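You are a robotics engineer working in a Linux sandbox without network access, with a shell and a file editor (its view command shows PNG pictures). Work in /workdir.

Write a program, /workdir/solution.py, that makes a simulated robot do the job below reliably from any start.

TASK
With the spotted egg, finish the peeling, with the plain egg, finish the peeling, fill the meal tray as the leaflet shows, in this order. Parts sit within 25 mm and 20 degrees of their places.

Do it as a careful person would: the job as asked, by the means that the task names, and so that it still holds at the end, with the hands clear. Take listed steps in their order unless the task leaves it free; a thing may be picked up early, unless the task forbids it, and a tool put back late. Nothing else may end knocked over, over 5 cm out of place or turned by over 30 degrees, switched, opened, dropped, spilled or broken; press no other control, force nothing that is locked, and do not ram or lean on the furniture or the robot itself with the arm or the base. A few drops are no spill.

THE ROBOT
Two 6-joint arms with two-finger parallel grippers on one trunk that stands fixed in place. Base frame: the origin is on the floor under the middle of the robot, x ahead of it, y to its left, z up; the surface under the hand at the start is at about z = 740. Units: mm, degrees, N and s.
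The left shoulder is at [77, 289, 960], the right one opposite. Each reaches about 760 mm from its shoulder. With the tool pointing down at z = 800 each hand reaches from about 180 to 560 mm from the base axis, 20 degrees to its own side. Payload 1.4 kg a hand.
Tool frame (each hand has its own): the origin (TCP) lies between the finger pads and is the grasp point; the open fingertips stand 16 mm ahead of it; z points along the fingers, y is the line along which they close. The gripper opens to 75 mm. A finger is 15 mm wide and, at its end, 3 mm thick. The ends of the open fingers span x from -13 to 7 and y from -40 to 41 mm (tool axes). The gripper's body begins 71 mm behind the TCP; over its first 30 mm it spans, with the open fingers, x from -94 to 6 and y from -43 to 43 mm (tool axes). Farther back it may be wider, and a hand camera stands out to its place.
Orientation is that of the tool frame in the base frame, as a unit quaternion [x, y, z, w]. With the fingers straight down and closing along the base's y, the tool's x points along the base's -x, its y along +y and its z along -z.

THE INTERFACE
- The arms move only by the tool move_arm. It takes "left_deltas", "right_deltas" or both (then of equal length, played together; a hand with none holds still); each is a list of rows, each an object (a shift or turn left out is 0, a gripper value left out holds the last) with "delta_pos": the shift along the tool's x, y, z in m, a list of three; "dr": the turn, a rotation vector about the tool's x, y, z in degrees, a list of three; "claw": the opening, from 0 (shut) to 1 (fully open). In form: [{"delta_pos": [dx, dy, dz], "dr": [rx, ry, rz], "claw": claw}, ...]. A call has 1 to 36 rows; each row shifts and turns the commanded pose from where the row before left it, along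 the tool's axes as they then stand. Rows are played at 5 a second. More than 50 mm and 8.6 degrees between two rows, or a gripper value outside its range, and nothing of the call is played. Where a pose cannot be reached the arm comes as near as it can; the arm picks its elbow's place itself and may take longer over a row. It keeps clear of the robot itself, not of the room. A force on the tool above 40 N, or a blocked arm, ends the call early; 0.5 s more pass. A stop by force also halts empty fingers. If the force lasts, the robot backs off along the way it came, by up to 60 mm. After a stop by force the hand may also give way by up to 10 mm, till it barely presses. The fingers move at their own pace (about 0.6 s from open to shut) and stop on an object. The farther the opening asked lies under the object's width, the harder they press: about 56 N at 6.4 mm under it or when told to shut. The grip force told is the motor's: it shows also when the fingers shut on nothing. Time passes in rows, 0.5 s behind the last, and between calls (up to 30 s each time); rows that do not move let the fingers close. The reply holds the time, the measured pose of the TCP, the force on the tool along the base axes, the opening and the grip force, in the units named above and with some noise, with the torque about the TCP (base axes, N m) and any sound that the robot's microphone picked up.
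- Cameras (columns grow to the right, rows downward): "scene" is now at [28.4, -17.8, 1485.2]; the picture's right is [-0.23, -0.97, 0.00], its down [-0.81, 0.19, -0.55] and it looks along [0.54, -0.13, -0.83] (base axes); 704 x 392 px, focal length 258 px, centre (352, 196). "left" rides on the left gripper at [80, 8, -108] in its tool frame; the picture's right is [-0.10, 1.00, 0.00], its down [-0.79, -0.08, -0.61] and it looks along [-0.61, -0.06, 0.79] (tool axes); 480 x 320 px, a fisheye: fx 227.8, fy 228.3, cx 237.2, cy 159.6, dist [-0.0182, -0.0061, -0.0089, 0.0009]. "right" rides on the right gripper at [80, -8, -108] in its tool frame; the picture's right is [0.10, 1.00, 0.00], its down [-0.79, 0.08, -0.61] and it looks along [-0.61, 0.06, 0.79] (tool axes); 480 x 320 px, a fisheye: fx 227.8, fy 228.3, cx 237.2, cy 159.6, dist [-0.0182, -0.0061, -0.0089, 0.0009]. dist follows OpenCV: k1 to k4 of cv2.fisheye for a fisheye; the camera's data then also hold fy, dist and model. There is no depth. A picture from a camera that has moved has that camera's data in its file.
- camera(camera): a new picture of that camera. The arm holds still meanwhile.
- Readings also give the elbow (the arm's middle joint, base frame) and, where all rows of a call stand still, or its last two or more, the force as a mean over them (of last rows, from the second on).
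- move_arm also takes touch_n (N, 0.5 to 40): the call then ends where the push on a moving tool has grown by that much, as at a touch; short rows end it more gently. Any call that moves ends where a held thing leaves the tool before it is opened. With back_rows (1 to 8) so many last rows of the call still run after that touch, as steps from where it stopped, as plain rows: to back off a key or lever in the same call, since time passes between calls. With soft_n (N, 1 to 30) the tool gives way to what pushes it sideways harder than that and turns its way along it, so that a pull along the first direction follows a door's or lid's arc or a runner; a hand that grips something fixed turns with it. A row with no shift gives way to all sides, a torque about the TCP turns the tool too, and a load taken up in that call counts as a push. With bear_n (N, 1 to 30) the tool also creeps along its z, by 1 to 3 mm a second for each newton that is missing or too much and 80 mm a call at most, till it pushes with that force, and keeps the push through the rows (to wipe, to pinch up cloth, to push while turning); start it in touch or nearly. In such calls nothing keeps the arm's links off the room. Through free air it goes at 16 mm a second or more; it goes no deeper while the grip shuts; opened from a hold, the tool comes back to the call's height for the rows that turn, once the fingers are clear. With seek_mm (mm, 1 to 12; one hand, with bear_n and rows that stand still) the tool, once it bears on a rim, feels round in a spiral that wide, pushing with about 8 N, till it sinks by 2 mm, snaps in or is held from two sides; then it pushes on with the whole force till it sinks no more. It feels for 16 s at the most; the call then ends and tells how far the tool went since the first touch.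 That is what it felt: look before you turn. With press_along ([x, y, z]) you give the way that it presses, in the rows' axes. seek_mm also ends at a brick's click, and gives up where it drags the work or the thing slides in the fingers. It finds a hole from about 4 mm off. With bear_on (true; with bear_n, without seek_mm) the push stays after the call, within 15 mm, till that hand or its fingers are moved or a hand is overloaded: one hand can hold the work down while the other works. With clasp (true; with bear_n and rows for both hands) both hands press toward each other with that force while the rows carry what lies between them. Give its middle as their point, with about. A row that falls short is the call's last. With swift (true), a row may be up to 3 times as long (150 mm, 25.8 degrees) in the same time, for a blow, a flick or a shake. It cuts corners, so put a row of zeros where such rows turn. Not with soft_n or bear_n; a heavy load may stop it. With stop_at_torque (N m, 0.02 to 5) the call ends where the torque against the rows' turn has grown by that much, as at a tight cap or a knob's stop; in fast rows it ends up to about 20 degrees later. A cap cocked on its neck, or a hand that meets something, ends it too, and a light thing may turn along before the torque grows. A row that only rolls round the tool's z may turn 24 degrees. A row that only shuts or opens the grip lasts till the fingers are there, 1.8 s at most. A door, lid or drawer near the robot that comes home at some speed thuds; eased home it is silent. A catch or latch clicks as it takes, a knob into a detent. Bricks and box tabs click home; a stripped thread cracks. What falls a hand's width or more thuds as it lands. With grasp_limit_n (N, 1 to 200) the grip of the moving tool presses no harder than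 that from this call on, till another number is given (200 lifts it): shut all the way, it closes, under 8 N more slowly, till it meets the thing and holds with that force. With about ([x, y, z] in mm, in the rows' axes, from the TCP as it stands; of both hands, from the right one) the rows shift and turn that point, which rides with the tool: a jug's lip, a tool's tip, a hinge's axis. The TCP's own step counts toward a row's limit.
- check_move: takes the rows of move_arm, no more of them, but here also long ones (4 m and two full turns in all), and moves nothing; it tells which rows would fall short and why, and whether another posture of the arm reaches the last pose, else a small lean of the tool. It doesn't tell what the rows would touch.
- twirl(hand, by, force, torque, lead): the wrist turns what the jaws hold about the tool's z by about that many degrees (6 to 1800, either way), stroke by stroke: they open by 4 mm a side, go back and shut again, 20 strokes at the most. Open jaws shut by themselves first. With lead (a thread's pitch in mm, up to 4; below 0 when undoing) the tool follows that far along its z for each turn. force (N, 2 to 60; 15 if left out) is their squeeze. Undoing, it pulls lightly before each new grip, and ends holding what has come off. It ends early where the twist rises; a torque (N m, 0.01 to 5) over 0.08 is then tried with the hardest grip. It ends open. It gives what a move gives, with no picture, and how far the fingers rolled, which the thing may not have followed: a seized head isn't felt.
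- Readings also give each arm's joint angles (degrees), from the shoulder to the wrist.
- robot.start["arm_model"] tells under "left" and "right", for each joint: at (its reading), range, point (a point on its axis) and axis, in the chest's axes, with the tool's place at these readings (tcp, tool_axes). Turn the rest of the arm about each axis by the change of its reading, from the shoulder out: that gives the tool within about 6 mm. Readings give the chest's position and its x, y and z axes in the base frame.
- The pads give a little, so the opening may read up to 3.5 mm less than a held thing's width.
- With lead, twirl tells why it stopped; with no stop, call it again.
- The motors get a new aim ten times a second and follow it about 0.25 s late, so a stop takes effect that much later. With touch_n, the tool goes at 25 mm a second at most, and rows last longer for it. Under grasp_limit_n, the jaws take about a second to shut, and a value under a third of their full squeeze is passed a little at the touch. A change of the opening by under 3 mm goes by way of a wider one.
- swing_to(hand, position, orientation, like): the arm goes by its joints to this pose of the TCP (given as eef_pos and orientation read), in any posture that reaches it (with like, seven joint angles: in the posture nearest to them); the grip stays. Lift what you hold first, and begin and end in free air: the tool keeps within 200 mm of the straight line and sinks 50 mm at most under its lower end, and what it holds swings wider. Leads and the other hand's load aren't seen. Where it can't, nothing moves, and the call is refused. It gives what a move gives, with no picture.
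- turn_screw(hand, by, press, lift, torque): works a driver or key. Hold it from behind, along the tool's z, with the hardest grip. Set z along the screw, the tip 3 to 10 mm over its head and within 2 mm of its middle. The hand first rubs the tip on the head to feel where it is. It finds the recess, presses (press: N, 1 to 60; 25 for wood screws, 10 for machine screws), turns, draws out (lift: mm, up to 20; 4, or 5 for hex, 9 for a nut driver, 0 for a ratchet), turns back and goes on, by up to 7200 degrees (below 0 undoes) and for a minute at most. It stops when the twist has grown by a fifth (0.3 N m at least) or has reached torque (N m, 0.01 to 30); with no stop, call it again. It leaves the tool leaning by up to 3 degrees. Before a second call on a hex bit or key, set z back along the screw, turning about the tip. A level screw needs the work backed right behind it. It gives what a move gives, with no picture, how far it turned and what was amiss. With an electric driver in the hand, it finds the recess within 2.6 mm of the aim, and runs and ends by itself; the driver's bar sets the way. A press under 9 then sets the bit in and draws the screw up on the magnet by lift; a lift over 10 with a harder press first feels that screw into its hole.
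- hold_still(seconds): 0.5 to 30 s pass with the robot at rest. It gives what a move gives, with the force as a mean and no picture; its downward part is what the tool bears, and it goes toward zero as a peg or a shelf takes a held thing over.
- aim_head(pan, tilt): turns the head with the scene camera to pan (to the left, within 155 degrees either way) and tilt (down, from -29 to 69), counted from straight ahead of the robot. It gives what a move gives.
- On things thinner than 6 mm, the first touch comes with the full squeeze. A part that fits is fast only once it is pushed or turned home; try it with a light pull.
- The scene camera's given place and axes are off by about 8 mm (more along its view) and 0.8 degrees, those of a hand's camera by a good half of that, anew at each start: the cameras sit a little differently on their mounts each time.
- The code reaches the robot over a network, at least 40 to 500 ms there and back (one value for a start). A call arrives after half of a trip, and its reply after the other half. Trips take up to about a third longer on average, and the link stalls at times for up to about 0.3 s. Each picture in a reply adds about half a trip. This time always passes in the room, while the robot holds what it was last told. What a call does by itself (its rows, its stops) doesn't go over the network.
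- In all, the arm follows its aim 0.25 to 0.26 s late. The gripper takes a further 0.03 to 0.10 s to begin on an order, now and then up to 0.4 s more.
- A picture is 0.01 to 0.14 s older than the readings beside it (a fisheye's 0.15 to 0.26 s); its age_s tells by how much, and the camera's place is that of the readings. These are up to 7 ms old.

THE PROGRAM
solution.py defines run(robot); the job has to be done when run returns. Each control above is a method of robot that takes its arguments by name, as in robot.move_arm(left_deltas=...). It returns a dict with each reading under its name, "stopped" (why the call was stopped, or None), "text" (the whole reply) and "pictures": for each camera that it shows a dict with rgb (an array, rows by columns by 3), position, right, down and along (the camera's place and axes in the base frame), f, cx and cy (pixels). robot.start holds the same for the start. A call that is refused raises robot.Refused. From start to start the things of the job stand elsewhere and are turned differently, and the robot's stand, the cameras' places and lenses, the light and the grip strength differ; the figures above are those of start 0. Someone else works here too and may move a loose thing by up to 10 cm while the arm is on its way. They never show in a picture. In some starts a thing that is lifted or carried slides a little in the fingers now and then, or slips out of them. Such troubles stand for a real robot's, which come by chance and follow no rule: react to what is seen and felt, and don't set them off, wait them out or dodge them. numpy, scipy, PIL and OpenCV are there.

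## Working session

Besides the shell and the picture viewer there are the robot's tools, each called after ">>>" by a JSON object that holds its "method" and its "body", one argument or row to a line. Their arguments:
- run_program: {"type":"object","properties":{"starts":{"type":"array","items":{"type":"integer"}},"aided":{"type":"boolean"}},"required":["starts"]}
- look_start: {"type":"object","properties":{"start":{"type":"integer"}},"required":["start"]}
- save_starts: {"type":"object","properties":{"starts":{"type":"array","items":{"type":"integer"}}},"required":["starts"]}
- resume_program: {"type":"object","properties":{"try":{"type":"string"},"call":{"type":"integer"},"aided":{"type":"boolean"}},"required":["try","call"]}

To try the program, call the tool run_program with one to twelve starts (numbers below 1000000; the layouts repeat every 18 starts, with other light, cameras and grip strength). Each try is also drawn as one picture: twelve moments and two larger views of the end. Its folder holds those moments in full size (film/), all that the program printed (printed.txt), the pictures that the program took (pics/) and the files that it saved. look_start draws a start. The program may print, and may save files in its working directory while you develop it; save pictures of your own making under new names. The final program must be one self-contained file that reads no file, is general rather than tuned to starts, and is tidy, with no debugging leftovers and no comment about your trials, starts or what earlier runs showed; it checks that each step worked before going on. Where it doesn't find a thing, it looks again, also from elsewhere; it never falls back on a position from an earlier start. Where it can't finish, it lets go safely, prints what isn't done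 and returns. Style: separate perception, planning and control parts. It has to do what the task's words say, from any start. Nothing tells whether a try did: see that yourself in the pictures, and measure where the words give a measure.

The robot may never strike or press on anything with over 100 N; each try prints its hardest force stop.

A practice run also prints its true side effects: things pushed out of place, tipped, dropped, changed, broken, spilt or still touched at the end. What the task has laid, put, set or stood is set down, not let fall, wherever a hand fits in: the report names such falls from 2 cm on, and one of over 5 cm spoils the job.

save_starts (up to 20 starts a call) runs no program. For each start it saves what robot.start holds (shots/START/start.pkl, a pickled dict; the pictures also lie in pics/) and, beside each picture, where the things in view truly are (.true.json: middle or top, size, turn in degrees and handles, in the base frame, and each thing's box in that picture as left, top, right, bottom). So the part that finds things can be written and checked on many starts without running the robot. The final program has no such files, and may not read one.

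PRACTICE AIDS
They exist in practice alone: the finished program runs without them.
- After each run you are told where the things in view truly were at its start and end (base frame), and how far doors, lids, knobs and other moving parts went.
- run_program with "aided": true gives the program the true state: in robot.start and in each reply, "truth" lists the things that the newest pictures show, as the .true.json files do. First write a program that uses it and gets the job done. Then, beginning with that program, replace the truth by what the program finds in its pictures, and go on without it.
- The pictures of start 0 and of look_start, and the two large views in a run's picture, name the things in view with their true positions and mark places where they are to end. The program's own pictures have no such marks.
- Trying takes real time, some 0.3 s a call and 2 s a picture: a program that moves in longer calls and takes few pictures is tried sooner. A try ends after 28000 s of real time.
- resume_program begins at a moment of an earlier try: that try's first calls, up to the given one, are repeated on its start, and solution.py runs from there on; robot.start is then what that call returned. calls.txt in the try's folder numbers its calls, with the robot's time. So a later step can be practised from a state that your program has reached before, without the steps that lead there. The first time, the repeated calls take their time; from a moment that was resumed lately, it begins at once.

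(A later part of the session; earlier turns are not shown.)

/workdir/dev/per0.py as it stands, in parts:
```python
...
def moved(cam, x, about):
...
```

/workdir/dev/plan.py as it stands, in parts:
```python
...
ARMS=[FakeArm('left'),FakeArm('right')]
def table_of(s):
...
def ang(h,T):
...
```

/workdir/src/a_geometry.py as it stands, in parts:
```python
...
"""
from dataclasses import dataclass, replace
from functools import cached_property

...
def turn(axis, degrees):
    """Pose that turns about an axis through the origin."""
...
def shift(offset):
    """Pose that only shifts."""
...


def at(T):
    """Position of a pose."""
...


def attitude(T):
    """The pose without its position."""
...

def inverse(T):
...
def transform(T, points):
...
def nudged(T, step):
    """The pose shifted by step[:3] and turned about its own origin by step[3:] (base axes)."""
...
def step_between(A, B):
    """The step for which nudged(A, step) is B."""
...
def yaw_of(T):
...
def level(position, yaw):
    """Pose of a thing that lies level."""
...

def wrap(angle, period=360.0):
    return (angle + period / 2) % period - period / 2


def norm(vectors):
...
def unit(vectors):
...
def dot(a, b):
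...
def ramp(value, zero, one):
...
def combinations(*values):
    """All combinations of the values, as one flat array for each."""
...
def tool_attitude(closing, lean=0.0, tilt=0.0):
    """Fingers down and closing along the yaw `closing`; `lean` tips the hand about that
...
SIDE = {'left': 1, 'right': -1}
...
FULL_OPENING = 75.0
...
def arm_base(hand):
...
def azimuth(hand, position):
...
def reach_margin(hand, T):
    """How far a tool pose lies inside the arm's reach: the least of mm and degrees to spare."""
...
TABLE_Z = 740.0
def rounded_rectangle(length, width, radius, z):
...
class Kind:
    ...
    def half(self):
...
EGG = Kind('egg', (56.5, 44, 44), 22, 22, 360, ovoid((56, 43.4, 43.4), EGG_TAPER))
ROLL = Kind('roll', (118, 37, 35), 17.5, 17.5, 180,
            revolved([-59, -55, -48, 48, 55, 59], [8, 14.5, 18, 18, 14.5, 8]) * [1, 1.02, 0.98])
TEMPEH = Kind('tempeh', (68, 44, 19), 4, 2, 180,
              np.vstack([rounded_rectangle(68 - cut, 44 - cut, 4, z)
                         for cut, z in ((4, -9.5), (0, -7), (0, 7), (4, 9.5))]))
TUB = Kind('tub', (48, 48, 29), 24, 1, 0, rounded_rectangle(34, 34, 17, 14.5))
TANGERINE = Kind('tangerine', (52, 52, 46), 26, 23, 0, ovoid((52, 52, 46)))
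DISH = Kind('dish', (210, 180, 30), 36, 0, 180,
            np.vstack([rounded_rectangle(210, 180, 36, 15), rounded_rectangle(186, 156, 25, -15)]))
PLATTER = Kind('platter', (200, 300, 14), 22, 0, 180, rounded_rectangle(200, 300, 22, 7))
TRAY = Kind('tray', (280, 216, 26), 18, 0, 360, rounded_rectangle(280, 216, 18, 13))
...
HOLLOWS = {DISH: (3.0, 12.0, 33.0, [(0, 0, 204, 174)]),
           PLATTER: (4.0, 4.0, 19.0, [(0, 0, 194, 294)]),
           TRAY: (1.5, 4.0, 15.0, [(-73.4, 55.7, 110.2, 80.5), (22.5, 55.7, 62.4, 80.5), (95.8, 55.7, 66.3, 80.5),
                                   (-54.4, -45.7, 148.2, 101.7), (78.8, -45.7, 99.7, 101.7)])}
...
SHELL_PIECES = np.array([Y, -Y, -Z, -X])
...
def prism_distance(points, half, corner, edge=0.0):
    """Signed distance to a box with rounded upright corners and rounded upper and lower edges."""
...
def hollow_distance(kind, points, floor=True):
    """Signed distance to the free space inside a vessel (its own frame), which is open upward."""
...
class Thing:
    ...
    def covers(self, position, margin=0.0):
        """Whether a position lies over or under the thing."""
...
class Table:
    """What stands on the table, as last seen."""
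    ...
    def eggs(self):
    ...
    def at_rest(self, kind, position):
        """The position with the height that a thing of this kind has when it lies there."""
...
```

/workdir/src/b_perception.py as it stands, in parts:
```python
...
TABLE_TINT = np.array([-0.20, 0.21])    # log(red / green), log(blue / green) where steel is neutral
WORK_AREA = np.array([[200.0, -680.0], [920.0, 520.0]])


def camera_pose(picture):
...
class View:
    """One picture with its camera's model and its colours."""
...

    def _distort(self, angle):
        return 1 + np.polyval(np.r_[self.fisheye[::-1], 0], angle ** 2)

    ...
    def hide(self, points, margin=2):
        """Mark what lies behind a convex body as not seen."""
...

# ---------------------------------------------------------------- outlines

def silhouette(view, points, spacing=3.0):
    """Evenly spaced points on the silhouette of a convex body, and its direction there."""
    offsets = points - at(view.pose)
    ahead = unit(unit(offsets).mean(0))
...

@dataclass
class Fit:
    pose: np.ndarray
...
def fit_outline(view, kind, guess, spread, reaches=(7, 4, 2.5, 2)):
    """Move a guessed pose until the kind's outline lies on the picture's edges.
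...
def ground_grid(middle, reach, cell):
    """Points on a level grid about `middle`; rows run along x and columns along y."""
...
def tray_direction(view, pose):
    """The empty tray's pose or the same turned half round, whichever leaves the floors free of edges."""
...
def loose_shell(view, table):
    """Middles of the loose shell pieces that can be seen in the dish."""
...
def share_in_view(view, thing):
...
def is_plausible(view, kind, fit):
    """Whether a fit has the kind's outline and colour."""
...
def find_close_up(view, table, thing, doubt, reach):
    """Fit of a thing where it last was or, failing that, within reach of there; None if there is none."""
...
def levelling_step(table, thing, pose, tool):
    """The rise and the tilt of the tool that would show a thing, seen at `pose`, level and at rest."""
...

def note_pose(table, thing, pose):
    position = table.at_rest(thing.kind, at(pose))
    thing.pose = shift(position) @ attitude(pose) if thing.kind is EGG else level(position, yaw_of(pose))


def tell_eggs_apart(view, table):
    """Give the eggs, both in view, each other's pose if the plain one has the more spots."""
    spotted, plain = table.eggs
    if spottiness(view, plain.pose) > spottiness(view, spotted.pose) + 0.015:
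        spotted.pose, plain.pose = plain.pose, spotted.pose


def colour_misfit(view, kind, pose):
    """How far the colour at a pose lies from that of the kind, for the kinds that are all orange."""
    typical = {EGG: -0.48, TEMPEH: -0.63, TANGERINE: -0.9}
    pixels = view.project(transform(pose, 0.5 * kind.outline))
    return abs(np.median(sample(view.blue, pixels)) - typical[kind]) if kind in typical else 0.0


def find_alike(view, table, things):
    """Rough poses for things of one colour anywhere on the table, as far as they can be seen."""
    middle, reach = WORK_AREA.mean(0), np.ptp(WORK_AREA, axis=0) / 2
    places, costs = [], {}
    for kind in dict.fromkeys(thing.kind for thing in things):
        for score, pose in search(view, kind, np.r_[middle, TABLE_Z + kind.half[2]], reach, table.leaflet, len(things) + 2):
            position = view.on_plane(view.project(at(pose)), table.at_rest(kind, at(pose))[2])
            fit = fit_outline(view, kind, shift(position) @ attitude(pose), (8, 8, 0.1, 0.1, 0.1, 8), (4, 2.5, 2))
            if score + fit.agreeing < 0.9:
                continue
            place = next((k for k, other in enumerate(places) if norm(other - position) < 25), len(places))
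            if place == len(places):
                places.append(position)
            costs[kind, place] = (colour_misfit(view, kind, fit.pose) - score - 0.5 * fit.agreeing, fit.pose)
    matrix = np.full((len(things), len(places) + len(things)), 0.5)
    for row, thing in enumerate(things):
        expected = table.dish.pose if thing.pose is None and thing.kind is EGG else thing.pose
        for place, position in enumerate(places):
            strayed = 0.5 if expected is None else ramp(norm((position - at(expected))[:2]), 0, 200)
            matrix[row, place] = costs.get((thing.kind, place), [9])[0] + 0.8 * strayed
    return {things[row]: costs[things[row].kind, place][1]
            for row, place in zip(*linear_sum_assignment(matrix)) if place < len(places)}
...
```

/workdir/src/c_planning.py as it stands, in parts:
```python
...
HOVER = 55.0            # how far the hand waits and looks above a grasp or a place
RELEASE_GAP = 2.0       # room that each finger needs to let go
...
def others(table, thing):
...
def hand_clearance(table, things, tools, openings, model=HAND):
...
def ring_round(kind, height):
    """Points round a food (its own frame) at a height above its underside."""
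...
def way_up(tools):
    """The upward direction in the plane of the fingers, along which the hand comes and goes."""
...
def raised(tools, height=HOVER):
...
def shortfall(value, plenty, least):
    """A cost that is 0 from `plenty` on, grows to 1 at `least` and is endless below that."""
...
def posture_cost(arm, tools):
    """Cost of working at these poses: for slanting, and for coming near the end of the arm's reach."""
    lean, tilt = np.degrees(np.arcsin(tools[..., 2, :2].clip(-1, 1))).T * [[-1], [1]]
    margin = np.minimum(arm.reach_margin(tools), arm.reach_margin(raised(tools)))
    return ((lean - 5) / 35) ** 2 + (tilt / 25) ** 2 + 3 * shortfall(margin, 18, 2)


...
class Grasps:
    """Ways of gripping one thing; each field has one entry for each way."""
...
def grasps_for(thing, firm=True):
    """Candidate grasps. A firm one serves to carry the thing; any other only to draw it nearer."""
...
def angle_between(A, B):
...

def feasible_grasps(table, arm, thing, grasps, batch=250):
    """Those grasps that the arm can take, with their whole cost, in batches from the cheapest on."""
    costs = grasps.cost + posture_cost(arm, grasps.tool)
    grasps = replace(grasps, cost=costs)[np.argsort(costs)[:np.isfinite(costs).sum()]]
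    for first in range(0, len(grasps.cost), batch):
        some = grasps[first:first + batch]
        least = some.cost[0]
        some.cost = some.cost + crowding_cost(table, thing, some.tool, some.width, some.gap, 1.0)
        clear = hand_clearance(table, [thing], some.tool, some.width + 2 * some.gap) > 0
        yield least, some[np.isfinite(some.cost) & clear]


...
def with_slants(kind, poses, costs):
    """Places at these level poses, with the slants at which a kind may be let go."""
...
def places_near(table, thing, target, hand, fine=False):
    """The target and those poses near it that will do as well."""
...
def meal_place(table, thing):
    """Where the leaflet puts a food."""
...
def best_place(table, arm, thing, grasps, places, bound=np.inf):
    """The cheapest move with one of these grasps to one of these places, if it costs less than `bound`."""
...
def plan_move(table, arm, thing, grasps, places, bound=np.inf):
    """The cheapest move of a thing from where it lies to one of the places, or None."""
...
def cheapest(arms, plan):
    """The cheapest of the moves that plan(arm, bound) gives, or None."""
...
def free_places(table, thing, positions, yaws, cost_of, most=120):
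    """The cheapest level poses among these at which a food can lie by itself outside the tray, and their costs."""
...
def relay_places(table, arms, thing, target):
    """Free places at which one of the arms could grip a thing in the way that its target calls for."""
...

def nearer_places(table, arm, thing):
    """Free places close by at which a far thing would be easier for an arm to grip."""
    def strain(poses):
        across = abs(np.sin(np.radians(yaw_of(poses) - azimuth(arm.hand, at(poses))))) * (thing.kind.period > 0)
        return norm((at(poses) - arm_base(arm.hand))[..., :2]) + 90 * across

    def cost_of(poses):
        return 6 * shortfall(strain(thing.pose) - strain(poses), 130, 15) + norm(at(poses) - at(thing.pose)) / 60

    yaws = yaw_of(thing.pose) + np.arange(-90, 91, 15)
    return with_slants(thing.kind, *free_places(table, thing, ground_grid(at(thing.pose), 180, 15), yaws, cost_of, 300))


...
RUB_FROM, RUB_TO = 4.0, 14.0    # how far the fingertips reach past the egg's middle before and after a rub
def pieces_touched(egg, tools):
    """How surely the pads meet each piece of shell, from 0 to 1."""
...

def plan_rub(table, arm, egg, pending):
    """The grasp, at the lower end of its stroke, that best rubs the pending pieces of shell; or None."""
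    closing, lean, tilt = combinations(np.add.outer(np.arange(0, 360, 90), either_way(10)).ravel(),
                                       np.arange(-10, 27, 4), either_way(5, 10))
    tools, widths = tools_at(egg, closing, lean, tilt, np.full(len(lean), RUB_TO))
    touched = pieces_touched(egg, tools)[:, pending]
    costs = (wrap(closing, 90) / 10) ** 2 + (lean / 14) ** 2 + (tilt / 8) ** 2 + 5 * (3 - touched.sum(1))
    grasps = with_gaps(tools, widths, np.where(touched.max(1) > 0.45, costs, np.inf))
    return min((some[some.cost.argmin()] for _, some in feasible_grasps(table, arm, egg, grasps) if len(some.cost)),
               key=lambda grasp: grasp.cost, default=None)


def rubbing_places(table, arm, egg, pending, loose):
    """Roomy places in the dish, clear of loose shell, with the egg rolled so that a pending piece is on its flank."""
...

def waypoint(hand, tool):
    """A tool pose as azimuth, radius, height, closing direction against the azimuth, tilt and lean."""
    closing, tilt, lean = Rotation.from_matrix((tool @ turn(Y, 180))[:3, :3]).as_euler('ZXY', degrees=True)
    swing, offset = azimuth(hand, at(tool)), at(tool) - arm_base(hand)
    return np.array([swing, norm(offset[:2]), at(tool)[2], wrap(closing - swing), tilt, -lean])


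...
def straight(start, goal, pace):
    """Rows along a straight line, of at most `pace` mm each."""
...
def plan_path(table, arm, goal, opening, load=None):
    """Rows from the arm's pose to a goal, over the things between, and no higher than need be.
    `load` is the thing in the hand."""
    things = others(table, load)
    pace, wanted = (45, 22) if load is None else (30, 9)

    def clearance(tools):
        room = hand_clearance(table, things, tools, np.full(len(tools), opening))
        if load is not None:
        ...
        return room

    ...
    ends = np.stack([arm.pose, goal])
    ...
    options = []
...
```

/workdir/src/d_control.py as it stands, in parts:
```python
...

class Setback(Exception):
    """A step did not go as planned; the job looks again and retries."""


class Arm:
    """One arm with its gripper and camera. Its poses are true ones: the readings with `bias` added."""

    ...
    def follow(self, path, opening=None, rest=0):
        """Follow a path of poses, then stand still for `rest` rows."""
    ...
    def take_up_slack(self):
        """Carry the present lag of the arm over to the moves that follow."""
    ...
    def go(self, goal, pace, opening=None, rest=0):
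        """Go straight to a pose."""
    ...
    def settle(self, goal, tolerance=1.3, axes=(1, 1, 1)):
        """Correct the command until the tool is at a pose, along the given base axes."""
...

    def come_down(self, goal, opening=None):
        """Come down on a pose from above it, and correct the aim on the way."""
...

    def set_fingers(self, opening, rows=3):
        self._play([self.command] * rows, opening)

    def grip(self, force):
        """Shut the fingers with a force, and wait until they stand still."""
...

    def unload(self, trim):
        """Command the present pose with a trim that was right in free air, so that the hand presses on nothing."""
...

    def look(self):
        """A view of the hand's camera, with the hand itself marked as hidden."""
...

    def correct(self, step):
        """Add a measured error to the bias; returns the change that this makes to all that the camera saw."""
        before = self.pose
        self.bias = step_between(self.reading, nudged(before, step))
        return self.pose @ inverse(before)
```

```bash
cd /workdir && python - <<'EOF'
import re
def sub(f,a,b,n=1):
    s=open(f).read(); assert s.count(a)>=1,(f,a); open(f,'w').write(s.replace(a,b,n))
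B='src/b_perception.py'; C='src/c_planning.py'; D='src/d_control.py'; A='src/a_geometry.py'
sub(A,"from dataclasses import dataclass, replace\n","from copy import copy\nfrom dataclasses import dataclass, replace\n")
sub(A,'''def wrap(angle''','''def levelled(T):
    """The pose without its slant."""
    return level(at(T), yaw_of(T))


def wrap(angle''')
for f in (B,C):
    s=open(f).read(); s=re.sub(r'level\(at\(([\w.]+)\), yaw_of\(\1\)\)',r'levelled(\1)',s); open(f,'w').write(s)
sub(B,'''    def _distort(self''','''    def moved(self, change):
        """The same picture with its camera's pose changed."""
        other = copy(self)
        other.pose = change @ self.pose
        return other

    def _distort(self''')
sub(B,'''def note_pose(table, thing, pose):
    position = table.at_rest(thing.kind, at(pose))
    thing.pose = shift(position) @ attitude(pose) if thing.kind is EGG else level(position, yaw_of(pose))
''','''def note_pose(table, thing, pose):
    position = table.at_rest(thing.kind, at(pose))
    thing.pose = shift(position) @ attitude(pose) if thing.kind is EGG else level(position, yaw_of(pose))


def note_vessel(table, vessel, pose, held=None):
    """Note a vessel's pose; what lies in it goes along."""
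    before = vessel.pose
    inside = [food for food in table.foods if food is not held and food.pose is not None and vessel.covers(at(food.pose))]
    note_pose(table, vessel, pose)
    for food in inside:
        food.pose = vessel.pose @ inverse(before) @ food.pose


def fit_held(view, thing, tool):
    """Pose of a thing between the fingers, where it may have slid or swung; None if it can't be made out."""
    view = view.moved(inverse(tool))
    swing = 12 if thing.kind.period else 3
    fit = fit_outline(view, thing.kind, inverse(tool) @ thing.pose, (2.5, 0.7, 4, 3, swing, 4), (12, 7, 4, 2.5, 2))
    return tool @ fit.pose if is_plausible(view, thing.kind, fit) else None


def hide_food(view, food):
    size = 2 * food.kind.half
    body = food.kind.outline if food.kind is not TUB else np.vstack(
        [rounded_rectangle(*size[:2], food.kind.corner, z) for z in (-size[2] / 2, size[2] / 2)])
    view.hide(transform(food.pose, body))


def gap_to(thing, position):
    """How far a position lies beside a thing, seen from above."""
    local = transform(inverse(levelled(thing.pose)), position[None])[0] * [1, 1, 0]
    return prism_distance(local, (*thing.kind.half[:2], 500), thing.kind.corner)


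def inspect(view, table, tool, doubt, wanted=(), held=None):
    """Update the things near the hand from a picture of its camera, searching widely for the wanted ones.
    Returns the things shown and the error found in the tool's height and tilt."""
    def near(things, limit):
        close = [thing for thing in things if thing.pose is not None and thing is not held and
                 (thing in wanted or gap_to(thing, at(tool)) < limit and share_in_view(view, thing) > 0.35)]
        return sorted(close, key=lambda thing: (thing not in wanted, gap_to(thing, at(tool))))

    shown, error = [], None
    for thing in near(table.vessels, 110) + near(table.foods, 140):
        reach = SEARCH_REACH if thing in wanted else 40
        fit = find_close_up(view, table, thing, doubt if error is None else (0.3, 0.3), reach)
        if fit is None:
            continue
        if error is None:
            error = levelling_step(table, thing, fit.pose, tool)
            change = nudged(tool, error) @ inverse(tool)
            view, fit.pose = view.moved(change), change @ fit.pose
        if thing.kind in HOLLOWS:
            note_vessel(table, thing, fit.pose, held)
        else:
            note_pose(table, thing, fit.pose)
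        shown.append(thing)
    return shown, np.zeros(6) if error is None else error
''')
sub(B,"WORK_AREA = np.array([[200.0, -680.0], [920.0, 520.0]])\n","WORK_AREA = np.array([[200.0, -680.0], [920.0, 520.0]])\nSEARCH_REACH = 130.0                    # how far from its last place a hand's camera looks for a thing\n")
sub(B,"\n\n\n\n# ------","\n\n\n# ------")
sub(C,'''    """Cost of working at these poses: for slanting, and for coming near the end of the arm's reach."""''','''    """Cost of working at these poses: for slanting, for coming near the end of the arm's reach,
    and for leaving the pose that the arm has."""''')
sub(C,'''    return ((lean - 5) / 35) ** 2 + (tilt / 25) ** 2 + 3 * shortfall(margin, 18, 2)''','''    staying = ramp(norm((at(tools) - at(arm.pose))[..., :2]), 80, 10) * ramp(angle_between(tools, arm.pose), 40, 0)
    return ((lean - 5) / 35) ** 2 + (tilt / 25) ** 2 + 3 * shortfall(margin, 18, 2) + 1.5 * (1 - staying)''')
sub(C,'''def plan_rub(table, arm, egg, pending):
    """The grasp, at the lower end of its stroke, that best rubs the pending pieces of shell; or None."""''','''def plan_rub(table, arm, egg, pending, bound=np.inf):
    """The move whose grasp, at the lower end of its stroke, best rubs the pending pieces of shell; or None."""''')
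sub(C,'''    return min((some[some.cost.argmin()] for _, some in feasible_grasps(table, arm, egg, grasps) if len(some.cost)),
               key=lambda grasp: grasp.cost, default=None)''','''    best = min((some[some.cost.argmin()] for _, some in feasible_grasps(table, arm, egg, grasps) if len(some.cost)),
               key=lambda grasp: grasp.cost, default=None)
    return Move(arm, best, best.tool, best.cost) if best is not None and best.cost < bound else None''')
sub(C,'''@dataclass
class Move:''','''def is_served(table, food, distance, angle):
    """Whether a food lies in its compartment, and within a distance and an angle of the leaflet's place."""
    if food.pose is None or table.tray.pose is None:
        return False
    place = meal_place(table, food)
    turned = wrap(yaw_of(food.pose) - yaw_of(place), 180) * (food.kind.period > 0)
    foot = transform(inverse(table.tray.pose) @ levelled(food.pose), ring_round(food.kind, 8))
    return norm(at(food.pose) - at(place)) < distance and abs(turned) < angle and hollow_distance(TRAY, foot, False).max() < 4


def release_opening(table, thing, tool, width):
    """How wide the fingers may open to let go without pushing what stands beside them."""
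    openings = np.minimum(width + 2 * np.arange(RELEASE_GAP, 8), FULL_OPENING)
    room = hand_clearance(table, others(table, thing), np.stack([tool] * len(openings)), openings)
    return openings[room >= min(1.5, room[0] - 0.3)].max()


@dataclass
class Move:''')
sub(C,"pace, wanted = (45, 22) if load is None else (30, 9)","pace, wanted = (45, 22) if load is None else (30, 13)")
sub(C,'''def waypoint(hand, tool):''','''def parking(hand):
    """A tool pose beside the work, out of the way of the other arm and of the scene camera."""
    return shift([260, 470 * SIDE[hand], 980]) @ tool_attitude(90 + 35 * SIDE[hand])


def viewpoint(arm, thing):
    """The move to a pose from which a hand's camera overlooks a vessel; None if the arm has none."""
    closing, lean, height = combinations(azimuth(arm.hand, at(thing.pose)) + 90 + np.arange(-60, 61, 20), [10, 25, 40], [260, 230])
    tools = tool_attitude(closing, lean)
    cameras = at(thing.pose) - transform(tools, unit(np.array([[-0.35, 0, 0.94]])))[:, 0] * height[:, None]
    tools = shift(cameras - transform(tools, np.array([[80.0, 0, -108]]))[:, 0]) @ tools
    costs = 3 * shortfall(arm.reach_margin(tools), 25, 5) + abs(lean - 25) / 20 + abs(wrap(closing - 90 - azimuth(arm.hand, at(tools)))) / 60
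    return Move(arm, None, tools[costs.argmin()], costs.min()) if np.isfinite(costs.min()) else None


def waypoint(hand, tool):''')
s=open(D).read()
i=s.index('    def come_down'); j=s.index('    def set_fingers')
s=s[:i]+'''    def come_over(self, goal, height, opening=None):
        """Come to rest exactly above a pose, from somewhat higher up."""
        self.take_up_slack()
        above = dot(at(self.pose) - at(goal), way_up(goal))
        if norm(at(raised(goal, above)) - at(self.pose)) > 3 or angle_between(self.pose, goal) > 3:
            self.go(raised(goal, max(above, height)), 15, opening)
        self.go(raised(goal, height), 15, opening)
        self.settle(raised(goal, height), 2.0, (1, 1, 0))

    def come_down(self, goal):
        """Come down on a pose from just above it."""
        self.take_up_slack()
        above = dot(at(self.pose) - at(goal), way_up(goal))
        if norm(at(raised(goal, above)) - at(self.pose)) > 1.5:
            self.go(raised(goal, above), 8)
            self.settle(raised(goal, above), 1.5, (1, 1, 0))
        self.go(goal, 9)

    def rise(self, height, pace=15):
        self.go(raised(self.pose, height), pace)

'''+s[j:]
i=s.index('    def unload'); j=s.index('    def look')
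s=s[:i]+'''    def press_down(self, stroke, most):
        """Push the hand down by a stroke, with the command at most `most` mm ahead; returns how far it got.
        Under a load the soft joints carry the hand outward, so the command is drawn inward as well."""
        start, trim = self.pose, self.trim
        inward = unit((arm_base(self.hand) - at(start)) * [1, 1, 0])
        gone = asked = 0.0
        while gone < stroke and asked - gone < most:
            asked += 12 if asked == 0 else 6
            self.go(shift(OUTWARD_DRIFT * (asked - gone - 3) * inward - asked * Z) @ start, 6)
            gone = at(start)[2] - at(self.pose)[2]
        self.follow(straight(nudged(nudged(self.command, -trim), self.bias), self.pose, 12))
        return gone

'''+s[j:]
s=s.replace('''class Setback''','''OUTWARD_DRIFT = 0.35    # of the hand, for each mm that its command lies below it


class Setback''')
s=s.replace('''        """Add a measured error to the bias; returns the change that this makes to all that the camera saw."""
        before = self.pose
        self.bias = step_between(self.reading, nudged(before, step))
        return self.pose @ inverse(before)
''','''        """Add a measured error of the tool's pose to the bias."""
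        self.bias = step_between(self.reading, nudged(self.pose, step))
''')
open(D,'w').write(s)
EOF
cat > src/e_job.py <<'EOF'


# ======================================================================
# The job
# ======================================================================

HEAD_AIMS = ((-5, 56), (-25, 50), (15, 50), (-5, 66))
LAST_LOOK = 28.0        # height above a grasp from which the hand aims for the last time
CARRY_HEIGHT = 44.0
RUB_FORCE, EGG_FORCE, FIRM_FORCE, TUG_FORCE = 4, 8, 15, 30


class Job:
    def __init__(self, robot):
        self.robot = robot
        self.table = Table()
        self.arms = [Arm(robot, hand) for hand in SIDE]
        self.held = None        # the thing in a hand
        self.hold = None        # its pose in the tool's frame
        self.peeled = []

    # ------------------------------------------------------------ moving about

    def travel(self, arm, goal):
        """Take an arm over the things to a pose, with the other arm out of the way."""
        for other in self.arms:
            if other is not arm:
                self.park(other)
        self.fly(arm, goal)

    def fly(self, arm, goal):
        arm.trim = np.zeros(6) if self.held is None else np.r_[3 * Z, 0, 0, 0]
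        opening = FULL_OPENING if self.held is None else None
        arm.follow(plan_path(self.table, arm, goal, opening or arm.opening, self.held), opening, rest=1)
        self.track(arm)

    def park(self, arm):
        if norm(at(arm.pose) - at(parking(arm.hand))) > 30:
            self.fly(arm, parking(arm.hand))

    def track(self, arm):
        """Let the held thing's pose follow the hand."""
        if self.held is not None:
            self.held.pose = arm.pose @ self.hold

    # ------------------------------------------------------------ looking

    def survey(self, wanted):
        """Look over the table with the scene camera, from several aims if need be; returns what is still missing."""
        for arm in self.arms:
            self.park(arm)
        missing = list(wanted)
        for pan, tilt in HEAD_AIMS:
            self.robot.aim_head(pan=pan, tilt=tilt)
            picture = self.robot.camera(camera='scene')['pictures']['scene']
            shown = survey(View(picture, camera_pose(picture)), self.table)
            missing = [thing for thing in missing if thing not in shown]
            if not missing:
                break
        return missing

    def look(self, arm, *wanted):
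        """Look with a hand's camera, and correct the arm and the things near it; returns the view and what it shows."""
        view, tool = arm.look(), arm.pose
        if self.held is not None:
            self.track(arm)
            pose = fit_held(view, self.held, tool)
            if pose is not None:
                self.held.pose, self.hold = pose, inverse(tool) @ pose
            hide_food(view, self.held)
        shown, error = inspect(view, self.table, tool, (4, 2) if arm.calibrated else (8, 3), wanted, self.held)
        arm.correct(error)
        arm.calibrated |= any(thing.kind in HOLLOWS for thing in shown)
        self.track(arm)
        return view.moved(arm.pose @ inverse(tool)), shown

    def overlook(self, vessel, *wanted):
        """Look at a vessel and at foods in it from above."""
        move = min(filter(None, (viewpoint(arm, vessel) for arm in self.arms)), key=lambda move: move.cost, default=None)
        if move is None:
            raise Setback(f'the {vessel.name} is out of reach')
        self.travel(move.arm, move.place)
        view, shown = self.look(move.arm, vessel, *wanted)
        if vessel not in shown:
            raise Lost(vessel)
        return view, shown

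    # ------------------------------------------------------------ gripping

    def reach_for(self, thing, move, plan):
        """Bring the open fingers round a thing. `plan(arm, bound)` renews the move after each look."""
        arm = move.arm
        for _ in range(5):
            self.travel(arm, raised(move.grasp.tool))
            if thing not in self.look(arm, thing)[1]:
                raise Lost(thing)
            move = plan(arm, np.inf)
            if move is None:
                raise Setback(f'no way to grip the {thing.name}')
            if is_close(arm.pose, raised(move.grasp.tool)):
                break
        grasp, before = move.grasp, thing.pose
        arm.come_over(grasp.tool, LAST_LOOK, grasp.width + 2 * grasp.gap)
        if thing not in self.look(arm, thing)[1] or norm(at(thing.pose) - at(before)) > 12:
            raise Setback(f'the {thing.name} has moved')
        grasp.tool = shift(at(thing.pose) - at(before)) @ grasp.tool
        return move

    def take(self, thing, move, plan, force):
        move = self.reach_for(thing, move, plan)
        arm, grasp = move.arm, move.grasp
        arm.come_down(grasp.tool)
        arm.settle(grasp.tool, 2.0)
        arm.grip(force)
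        if not -9 < arm.opening - grasp.width < 7:
            raise Setback(f'the fingers did not close on the {thing.name}')
        self.held, self.hold = thing, inverse(arm.pose) @ thing.pose
        self.hold[1, 3] = 0 if thing.kind.period in (0, 360) else self.hold[1, 3]
        arm.rise(CARRY_HEIGHT, 10)
        self.track(arm)
        return move

    def lay_down(self, move, places_for, vessel=None):
        """Carry the held thing to the best of the places, and set it down there."""
        arm, thing, place = move.arm, self.held, move.place
        for _ in range(5):
            self.travel(arm, raised(place, CARRY_HEIGHT))
            if vessel is not None and vessel not in self.look(arm, vessel)[1]:
                raise Lost(vessel)
            if vessel is None:
                self.look(arm)
            grasp = Grasps(arm.pose[None], np.array([move.grasp.width]), np.array([RELEASE_GAP]), np.zeros(1))
            better = best_place(self.table, arm, thing, grasp, places_for(arm, True))
            if better is None:
                raise Setback(f'no room to set the {thing.name} down')
            place = better.place
            if is_close(arm.pose, raised(place, CARRY_HEIGHT)):
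                break
        arm.come_over(place, LAST_LOOK)
        arm.come_down(raised(place, -2))
        self.let_go(arm, release_opening(self.table, thing, arm.pose, max(move.grasp.width, arm.opening + 1)))

    def let_go(self, arm, opening):
        self.track(arm)
        if self.held is not None:
            note_pose(self.table, self.held, self.held.pose)
            self.held = None
        arm.set_fingers(opening)
        arm.rise(HOVER + 10)
        arm.set_fingers(FULL_OPENING, 2)

    def transfer(self, thing, places_for, firm=True, vessel=None):
        """Move a thing to one of the places that `places_for(arm, fine)` gives; False if no arm can."""
        def plan(arm, bound):
            return plan_move(self.table, arm, thing, grasps_for(thing, firm), places_for(arm, False), bound)

        move = cheapest(self.arms, plan)
        if move is None:
            return False
        move = self.take(thing, move, plan, EGG_FORCE if thing.kind is EGG else FIRM_FORCE if firm else TUG_FORCE)
        self.lay_down(move, places_for, vessel)
        if thing not in self.look(move.arm, thing)[1]:
            raise Lost(thing)
        return True

    def recover(self, setback):
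        """After a setback: set down what is held, lift the hands clear, and find what was lost."""
        for arm in self.arms:
            if at(arm.pose)[2] > TABLE_Z + 200:
                continue
            if self.held is not None and arm.opening > 15:
                self.track(arm)
                self.set_aside(arm)
            else:
                self.let_go(arm, min(FULL_OPENING, arm.opening + 10) if self.held is None else FULL_OPENING)
        if isinstance(setback, Lost):
            self.survey([setback.thing])

    def set_aside(self, arm):
        """Set the held thing down at the nearest free place."""
        thing = self.held
        places = spare_places(self.table, thing)
        grasp = Grasps(arm.pose[None], np.array([arm.opening + 1]), np.array([RELEASE_GAP]), np.zeros(1))
        move = best_place(self.table, arm, thing, grasp, places)
        if move is None:
            raise Setback(f'no room to set the {thing.name} down')
        self.lay_down(move, lambda arm, fine: places)

    def persist(self, step, done, tries):
        """Repeat a step until it is done, with a recovery after each setback."""
        setback = None
        for _ in range(tries):
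            try:
                if setback is not None:
                    self.recover(setback)
                    setback = None
                if done():
                    return True
                step()
            except Setback as new:
                print('Setback:', new)
                setback = new
        return setback is None and done()

    # ------------------------------------------------------------ peeling

    def rub(self, egg, pending):
        """Slide the lightly shut fingers down over an egg; returns which pieces of shell they rubbed,
        or None if they can reach no pending one."""
        def plan(arm, bound):
            return plan_rub(self.table, arm, egg, pending, bound)

        move = cheapest(self.arms, plan)
        if move is None:
            return None
        move = self.reach_for(egg, move, plan)
        arm, grasp = move.arm, move.grasp
        arm.come_down(raised(grasp.tool, RUB_TO - RUB_FROM))
        arm.settle(raised(grasp.tool, RUB_TO - RUB_FROM), 2.0)
        arm.grip(RUB_FORCE)
        if not -9 < arm.opening - grasp.width < 7:
            raise Setback(f'the fingers did not close on the {egg.name}')
        rubbed = pieces_touched(egg, arm.pose) > 0.45
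        stroke = arm.press_down(RUB_TO - RUB_FROM - 2, 42)
        self.let_go(arm, release_opening(self.table, egg, arm.pose, grasp.width + 2))
        if egg not in self.look(arm, egg)[1]:
            raise Lost(egg)
        return rubbed & (stroke > 5)

    def peel(self, egg):
        table, pending = self.table, np.ones(len(SHELL_PIECES), bool)

        def step():
            rubbed = self.rub(egg, pending)
            if rubbed is not None:
                pending[rubbed] = False
                return
            loose = loose_shell(self.overlook(table.dish, *table.eggs)[0], table)
            if not self.transfer(egg, lambda arm, fine: rubbing_places(table, arm, egg, pending, loose), vessel=table.dish):
                raise Setback(f'no way to turn the {egg.name}')

        if self.persist(step, lambda: not pending.any(), 14):
            self.peeled.append(egg)
        print(egg.name, 'loose', len(loose_shell(self.overlook(table.dish, *table.eggs)[0], table)))

    # ------------------------------------------------------------ filling the tray

    def serve_step(self, food):
        """Take a food to its place or, where no arm can, to a spot from which one can."""
        table = self.table
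        if self.transfer(food, lambda arm, fine: places_near(table, food, meal_place(table, food), arm.hand, fine), vessel=table.tray):
            return
        relay = relay_places(table, self.arms, food, meal_place(table, food))
        if relay is not None and self.transfer(food, lambda arm, fine: relay):
            return
        nearer = {arm: nearer_places(table, arm, food) for arm in self.arms}
        if not any(self.transfer(food, lambda arm, fine: nearer[arm], firm) for firm in (True, False)):
            raise Lost(food)

    def serve(self, food):
        self.persist(lambda: self.serve_step(food), lambda: is_served(self.table, food, 12, 20), 8)

    def work(self):
        table = self.table
        self.survey([table.dish, table.tray, table.platter, *table.foods])
        view, _ = self.overlook(table.dish, *table.eggs)
        tell_eggs_apart(view, table)
        for egg in table.eggs:
            self.peel(egg)
        view, _ = self.overlook(table.tray)
        table.tray.pose = tray_direction(view, table.tray.pose)
        for food in table.foods:
            self.serve(food)
        self.overlook(table.tray)
        for arm in self.arms:
            self.park(arm)
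        for food in table.foods:
            if not is_served(table, food, 30, 45):
                print(f'Not done: the {food.name} is not in its place.')


def run(robot):
    Job(robot).work()
EOF
python - <<'EOF'
def sub(f,a,b,n=1):
    s=open(f).read(); assert s.count(a)>=1,(f,a); open(f,'w').write(s.replace(a,b,n))
C='/workdir/src/c_planning.py'; D='/workdir/src/d_control.py'
sub(D,'''class Arm:''','''class Lost(Setback):
    """A thing is not where it was thought to be."""

    def __init__(self, thing):
        super().__init__(f'the {thing.name} is not where it was expected')
        self.thing = thing


class Arm:''')
sub(C,'''def feasible_grasps''','''def is_close(A, B):
    """Whether what a hand sees from one pose still holds at another."""
    return norm(at(A) - at(B)) < 18 and angle_between(A, B) < 14


def feasible_grasps''')
sub(C,'''def nearer_places''','''def spare_places(table, thing):
    """Free places close to a held thing."""
    yaws = yaw_of(thing.pose) + np.arange(-60, 61, 20)
    return with_slants(thing.kind, *free_places(table, thing, ground_grid(at(thing.pose), 280, 28), yaws,
                                                lambda poses: norm(at(poses) - at(thing.pose)) / 40, 400))


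def nearer_places''')
EOF
cat > dev/trace.py <<'EOF'


# ---- development trace
import time as _time, pickle as _pickle, traceback as _tb
np.set_printoptions(precision=1, suppress=True, linewidth=200)
_LOG = open('trace.txt', 'w', buffering=1); _LOOKS = []; _S = {'t': 0, 'truth': None, 'pics': 0, 'calls': 0}
_KIND = {'spotted egg':EGG,'plain egg':EGG,'steel meal tray':TRAY,'rice cake roll':ROLL,'fried tempeh':TEMPEH,'chilli sauce tub':TUB,'tangerine':TANGERINE,'green peeling dish':DISH,'serving platter':PLATTER}
def _log(*a): print('%3d t%.0f' % (_S['calls'], _S['t']), *a, file=_LOG)
def _ang(h, T):
    z, x, y = Rotation.from_matrix((T @ turn(Y, 180))[:3, :3]).as_euler('ZXY', degrees=True)
    return '%s%s(r%d c%d l%d t%d)' % (h[0], np.round(at(T)).astype(int).tolist(), norm((at(T) - arm_base(h))[:2]), wrap(z - azimuth(h, at(T))), -y, x)
class _Robot:
    def __init__(s, r): s.r = r; s.start = r.start; s.Refused = r.Refused
    def __getattr__(s, n):
        def call(**k):
            _S['calls'] += 1
            r = getattr(s.r, n)(**k); _S['t'] = r.get('t', _S['t'])
            if n == 'camera': _S['truth'] = r.get('truth'); _S['pics'] += 1; _S['picture'] = r['pictures'][k['camera']]
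            x = [l for l in r['text'].split('\n') if not l.startswith(('t:', 'left_', 'right_', 'chest', 'head pan', 'left joints', 'right joints', 'stops so far'))]
            if x and n == 'move_arm': _log('   >>', x)
            return r
        return call
def _wrap(cls, name, after):
    f = getattr(cls, name) if cls else globals()[name]
    def g(*a, **k):
        t = _time.process_time(); r = f(*a, **k); after(r, _time.process_time() - t, *a, **k); return r
    setattr(cls, name, g) if cls else globals().__setitem__(name, g)
def _err(th):
    c = [t for t in _S['truth'] or [] if _KIND.get(t['name']) is th.kind and (th.kind is not EGG or t['name'] == th.name)]
    if not c: return '%s%s' % (th.name[:4], np.round(at(th.pose)[:2]).astype(int).tolist())
    t = min(c, key=lambda t: norm(np.subtract(t['centre'], at(th.pose))))
    return '%s(%.0f,%.0f,%.0f;%.0f)' % (th.name[:4], *(at(th.pose) - t['centre']), wrap(yaw_of(th.pose) - t['yaw'], th.kind.period) if th.kind.period else 0)
_look0 = Job.look
def _look(s, arm, *wanted):
    before = {t.name: t.pose for t in s.table.things}; bias = arm.bias; hold = s.hold; t = _time.process_time(); cal = arm.calibrated
    view, shown = _look0(s, arm, *wanted)
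    _LOOKS.append(dict(picture={k: v for k, v in _S['picture'].items() if k != 'rgb'}, jpg=cv2.imencode('.png', view.rgb[..., ::-1])[1], hand=arm.hand, reading=arm.reading, opening=arm.opening, bias0=bias, bias=arm.bias, cam=view.pose,
        before=before, after={t.name: t.pose for t in s.table.things}, shown=[t.name for t in shown], wanted=[t.name for t in wanted], held=s.held and s.held.name, hold0=hold, hold=s.hold, truth=_S['truth'], leaflet=s.table.leaflet, calibrated=cal, tint=view.tint))
    _log('look#%d' % (len(_LOOKS) - 1), _ang(arm.hand, arm.pose), 'bias', arm.bias[2:5], *map(_err, shown), *['MISSING ' + w.name for w in wanted if w not in shown],
         *(['held', _err(s.held), 'same' if s.hold is hold else step_between(hold, s.hold)] if s.held else []), 'cpu%.1f' % (_time.process_time() - t))
    return view, shown
Job.look = _look
_wrap(None, 'cheapest', lambda r, t, *a: _log('plan cpu%.1f' % t, r and '%.1f %s -> %s gap%.0f' % (r.cost, _ang(r.arm.hand, r.grasp.tool), _ang(r.arm.hand, r.place), r.grasp.gap)))
_wrap(None, 'survey', lambda r, t, v, tb: _log('survey cpu%.1f' % t, *map(_err, r), 'leaflet', tb.leaflet is not None and np.r_[at(tb.leaflet)[:2], yaw_of(tb.leaflet)]))
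_wrap(None, 'loose_shell', lambda r, t, *a: _log('loose', len(r), [np.round(p[:2]).astype(int).tolist() for p in r]))
_wrap(None, 'spottiness', lambda r, t, *a: _log('spots %.3f' % r))
_wrap(Arm, 'grip', lambda r, t, s, f: _log('grip', f, _ang(s.hand, s.pose), 'opening', s.opening, 'force', s.reply[s.hand + '_grasp_force']))
_wrap(Arm, 'press_down', lambda r, t, s, *a: _log('pressed %.1f' % r, _ang(s.hand, s.pose), 'opening', s.opening))
_wrap(Arm, 'come_down', lambda r, t, s, g: _log('down', _ang(s.hand, s.pose), 'miss', step_between(g, s.pose)))
_wrap(Job, 'rub', lambda r, t, s, e, p: _log('RUB', e.name, p.astype(int), r is not None and r.astype(int), 'up', e.pose[2, :3] * 10))
_wrap(Job, 'let_go', lambda r, t, s, a, o: _log('let go %.1f' % o))
_wrap(Job, 'serve', lambda r, t, s, f: _log('SERVED', f.name, step_between(meal_place(s.table, f), levelled(f.pose))[[0, 1, 5]]))
_rec0 = Job.recover
def _rec(s, e): _log('SETBACK', e); return _rec0(s, e)
Job.recover = _rec
_run0 = run
def run(robot):
    try: _run0(_Robot(robot))
    except Exception: _log(_tb.format_exc()); print(_tb.format_exc()[-500:])
    finally: _log('end pics', _S['pics'], 'cpu %.0f' % _time.process_time()); _pickle.dump(_LOOKS, open('looks.pkl', 'wb'))
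EOF
cat > build.sh <<'EOF'
#!/bin/sh
# build.sh [extra files]: the parts in src/ joined into solution.py
cd /workdir && python - "$@" <<'PY'
import glob,sys
parts=[open(f).read().strip('\n') for f in sorted(glob.glob('src/[a-e]_*.py'))+sys.argv[1:]]
s='\n\n\n'.join(parts)+'\n'; compile(s,'solution.py','exec'); open('solution.py','w').write(s); print(len(s.split('\n')),'lines')
PY
EOF
chmod +x build.sh; ./build.sh dev/trace.py
cat > tmp/t.py <<'EOF'
exec(open('/workdir/dev/plan.py').read())
for s in (0,1,5):
    tb=table_of(s)
    for v in (tb.dish,tb.tray):
        print([(m and (round(m.cost,1),at(m.place),ang(a.hand,m.place))) for a in ARMS for m in [viewpoint(a,v)]])
    e=tb.eggs[0]; t=time.time(); m=cheapest(ARMS,lambda a,b:plan_rub(tb,a,e,np.ones(4,bool),b)); print('rub',time.time()-t,m.cost,ang('left',m.grasp.tool))
    for f in tb.foods:
        t=time.time(); m=cheapest(ARMS,lambda a,b:plan_move(tb,a,f,grasps_for(f),places_near(tb,f,meal_place(tb,f),a.hand),b))
        print(s,f.name,'%.1f'%(time.time()-t),m and (round(m.cost,1),m.arm.hand,ang(m.arm.hand,m.grasp.tool),ang(m.arm.hand,m.place)))
        f.pose=meal_place(tb,f)
EOF
python tmp/t.py
```

```text
1956 lines
[(np.float64(0.0), array([475. , 196.3, 873.4]), '(r427 c0 l25 t0)'), (np.float64(0.8), array([472.5, 112.5, 852. ]), '(r583 c0 l40 t0)')]
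[(np.float64(0.0), array([402.6, -56.6, 871.4]), '(r494 c0 l25 t0)'), (np.float64(0.0), array([ 389.1, -135. ,  871.4]), '(r368 c0 l25 t0)')]
rub 0.5820467472076416 11.527755102040818 (r486 c83 l2 t0)
0 spotted egg 1.5 (np.float64(3.6), 'left', '(r486 c-96 l4 t0)', '(r454 c52 l1 t0)')
0 plain egg 1.5 (np.float64(3.7), 'left', '(r500 c-62 l11 t0)', '(r485 c48 l7 t0)')
0 first roll 0.2 None
0 second roll 1.1 (np.float64(6.1), 'right', '(r563 c99 l-1 t-9)', '(r358 c-18 l-1 t-2)')
0 tempeh 0.8 (np.float64(4.0), 'right', '(r486 c-80 l5 t0)', '(r481 c-16 l5 t0)')
0 tub 1.0 (np.float64(3.0), 'right', '(r277 c-70 l5 t0)', '(r478 c-29 l5 t0)')
0 tangerine 2.2 (np.float64(4.0), 'right', '(r414 c-20 l23 t0)', '(r541 c-25 l23 t0)')
[(np.float64(0.0), array([473.7, 239.7, 873.4]), '(r418 c0 l25 t0)'), (np.float64(0.8), array([476. , 159.3, 852. ]), '(r619 c0 l40 t0)')]
[(np.float64(0.0), array([388.3, -37.9, 871.4]), '(r471 c0 l25 t0)'), (np.float64(0.0), array([ 376.8, -119.2,  871.4]), '(r364 c0 l25 t0)')]
rub 0.5123412609100342 11.527755102040818 (r481 c-102 l2 t0)
1 spotted egg 1.0 (np.float64(3.6), 'left', '(r481 c-102 l4 t0)', '(r427 c45 l1 t0)')
1 plain egg 0.9 (np.float64(3.6), 'left', '(r487 c-68 l5 t0)', '(r463 c40 l1 t0)')
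1 first roll 0.6 (np.float64(4.8), 'right', '(r529 c42 l17 t0)', '(r354 c-30 l16 t0)')
1 second roll 0.4 (np.float64(10.3), 'right', '(r621 c12 l35 t0)', '(r333 c-30 l35 t0)')
1 tempeh 0.0 None
1 tub 0.6 (np.float64(3.0), 'right', '(r470 c-65 l5 t0)', '(r480 c-37 l5 t0)')
1 tangerine 2.3 (np.float64(3.8), 'right', '(r393 c0 l17 t0)', '(r538 c-3 l17 t0)')
[(np.float64(0.0), array([473. , 282.8, 873.4]), '(r413 c0 l25 t0)'), None]
[(np.float64(0.0), array([347.3,  50.9, 871.4]), '(r380 c0 l25 t0)'), (np.float64(0.0), array([364.2, -23.7, 850.4]), '(r410 c0 l25 t0)')]
rub 0.6259677410125732 11.527755102040818 (r479 c71 l2 t0)
5 spotted egg 1.3 (np.float64(3.7), 'left', '(r480 c-108 l-6 t0)', '(r422 c-55 l1 t0)')
5 plain egg 1.0 (np.float64(3.6), 'left', '(r478 c-73 l5 t0)', '(r451 c-50 l1 t0)')
5 first roll 0.9 (np.float64(9.0), 'right', '(r607 c87 l5 t-20)', '(r463 c48 l5 t-11)')
5 second roll 1.8 (np.float64(6.0), 'right', '(r540 c-92 l-1 t10)', '(r438 c44 l-1 t1)')
5 tempeh 0.5 (np.float64(3.9), 'right', '(r312 c-65 l0 t0)', '(r371 c63 l0 t0)')
5 tub 0.7 (np.float64(3.0), 'right', '(r472 c-45 l5 t0)', '(r491 c61 l5 t0)')
5 tangerine 1.6 (np.float64(3.0), 'right', '(r397 c-51 l5 t0)', '(r461 c69 l5 t0)')
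```

>>> {"method": "run_program", "body": {
  "starts": [5,0],
  "aided": true
}}

```text
start 5: the program ran to its end; ended at 1288 s after 635 calls; force stops 0; side effects: none; picture: runs/016_start5/film.png
truly, at the start (base frame, mm): spotted egg middle [540.0, 320.0, 765.0], turned -16.0 degrees; plain egg middle [535.0, 238.0, 765.0], turned 9.0 degrees; steel meal tray middle [398.0, 7.0, 753.0], turned -82.0 degrees; rice cake roll middle [670.0, -275.0, 762.0], turned -90.0 degrees; rice cake roll middle [602.0, -275.0, 762.0], turned -90.0 degrees; fried tempeh middle [377.0, -289.0, 749.0], turned -62.0 degrees; chilli sauce tub middle [512.0, -445.0, 754.0], turned 12.0 degrees; tangerine middle [457.0, -255.0, 767.0], turned -90.0 degrees; green peeling dish middle [540.0, 280.0, 755.0], turned -90.0 degrees; serving platter middle [565.0, -275.0, 747.0], turned -90.0 degrees
truly, at the end (base frame, mm): spotted egg middle [439.0, 119.0, 766.0], turned -5.0 degrees; plain egg middle [448.0, 67.0, 766.0], turned 15.0 degrees; steel meal tray middle [399.0, 8.0, 753.0], turned -82.0 degrees; rice cake roll middle [361.0, 50.0, 762.0], turned 98.0 degrees; rice cake roll middle [602.0, -275.0, 762.0], turned -90.0 degrees; fried tempeh middle [364.0, -78.0, 753.0], turned 100.0 degrees; chilli sauce tub middle [457.0, -8.0, 758.0], turned 97.0 degrees; tangerine middle [457.0, -255.0, 767.0], turned -90.0 degrees; green peeling dish middle [539.0, 281.0, 755.0], turned -89.0 degrees; serving platter middle [565.0, -275.0, 747.0], turned -90.0 degrees
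Setback: the spotted egg is not where it was expected
Setback: the spotted egg is not where it was expected
Setback: no way to grip the spotted egg
Setback: the spotted egg is not where it was expected
Setback: the spotted egg is not where it was expected
Setback: the spotted egg is not where it was expected
spotted egg loose 3
Setback: the left arm stopped: stopped in row 1 (left hand): the held thing left the tool; the commanded pose is now the measured one
Setback: the plain egg is not where it was expected
Setback: the plain egg is not where it was expected
Setback: the plain egg is not where it was expected
Setback: the plain egg is not where it was expected
Setback: no way to grip the plain egg
plain egg loose 6
Setback: the plain egg is not where it was expected
Setback: the first roll is not where it was expected
Setback: the second roll has moved
Setback: the second roll has moved
Setback: the second roll has moved
Setback: the second roll has moved
Setback: the second roll has moved
Setback: the second roll has moved
Setback: the second roll has moved
Setback: the second roll has moved
Setback: the tangerine is not where it was expected
Setback: the tangerine is not where it was expected
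Setback: the tangerine is not where it was expected
Setback: the tangerine is not where it was expected
Setback: the tangerine is not where it was expected
Setback: the tangerine is not where it was expected
Setback: the tangerine is not where it was expected
Setback: the tangerine is not where it was expected
Not done: the second roll is not in its place.
Not done: the tangerine is not in its place.

start 0: the program ran to its end; ended at 1025 s after 486 calls; force stops 1, the hardest at 40 N; side effects: none; picture: runs/016_start0/film.png
truly, at the start (base frame, mm): spotted egg middle [540.0, 220.0, 765.0], turned -16.0 degrees; plain egg middle [535.0, 138.0, 765.0], turned 9.0 degrees; steel meal tray middle [449.0, -105.0, 753.0], turned 2.0 degrees; rice cake roll middle [680.0, -426.0, 762.0], turned -93.0 degrees; rice cake roll middle [612.0, -422.0, 762.0], turned -93.0 degrees; fried tempeh middle [542.0, -378.0, 753.0], turned -88.0 degrees; chilli sauce tub middle [338.0, -320.0, 754.0], turned 16.0 degrees; tangerine middle [468.0, -394.0, 767.0], turned -93.0 degrees; green peeling dish middle [540.0, 180.0, 755.0], turned -90.0 degrees; serving platter middle [575.0, -420.0, 747.0], turned -93.0 degrees
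truly, at the end (base frame, mm): spotted egg middle [345.0, -50.0, 766.0], turned 85.0 degrees; plain egg middle [395.0, -49.0, 766.0], turned 77.0 degrees; steel meal tray middle [449.0, -104.0, 753.0], turned 2.0 degrees; rice cake roll middle [393.0, -131.0, 762.0], turned -177.0 degrees; rice cake roll middle [612.0, -422.0, 762.0], turned -93.0 degrees; fried tempeh middle [527.0, -145.0, 753.0], turned 3.0 degrees; chilli sauce tub middle [466.0, -44.0, 758.0], turned 36.0 degrees; tangerine middle [468.0, -394.0, 767.0], turned -93.0 degrees; serving platter middle [575.0, -420.0, 747.0], turned -93.0 degrees
Setback: the spotted egg is not where it was expected
spotted egg loose 2
Setback: the left arm stopped: stopped in row 4 (left hand): the force on the tool passed its limit at 40 N (the readings are from after the stop); the commanded pose is now the measured one
Setback: the plain egg has moved
plain egg loose 5
Setback: the second roll is not where it was expected
Setback: the second roll is not where it was expected
Setback: the second roll is not where it was expected
Setback: the second roll is not where it was expected
Setback: the second roll is not where it was expected
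Setback: the second roll is not where it was expected
Setback: the second roll is not where it was expected
Setback: the second roll is not where it was expected
Setback: the tangerine is not where it was expected
Setback: the tangerine is not where it was expected
Setback: the tangerine is not where it was expected
Setback: the tangerine is not where it was expected
Setback: the tangerine is not where it was expected
Setback: the tangerine is not where it was expected
Setback: the tangerine is not where it was expected
Setback: the tangerine is not where it was expected
Not done: the second roll is not in its place.
Not done: the tangerine is not in its place.
```

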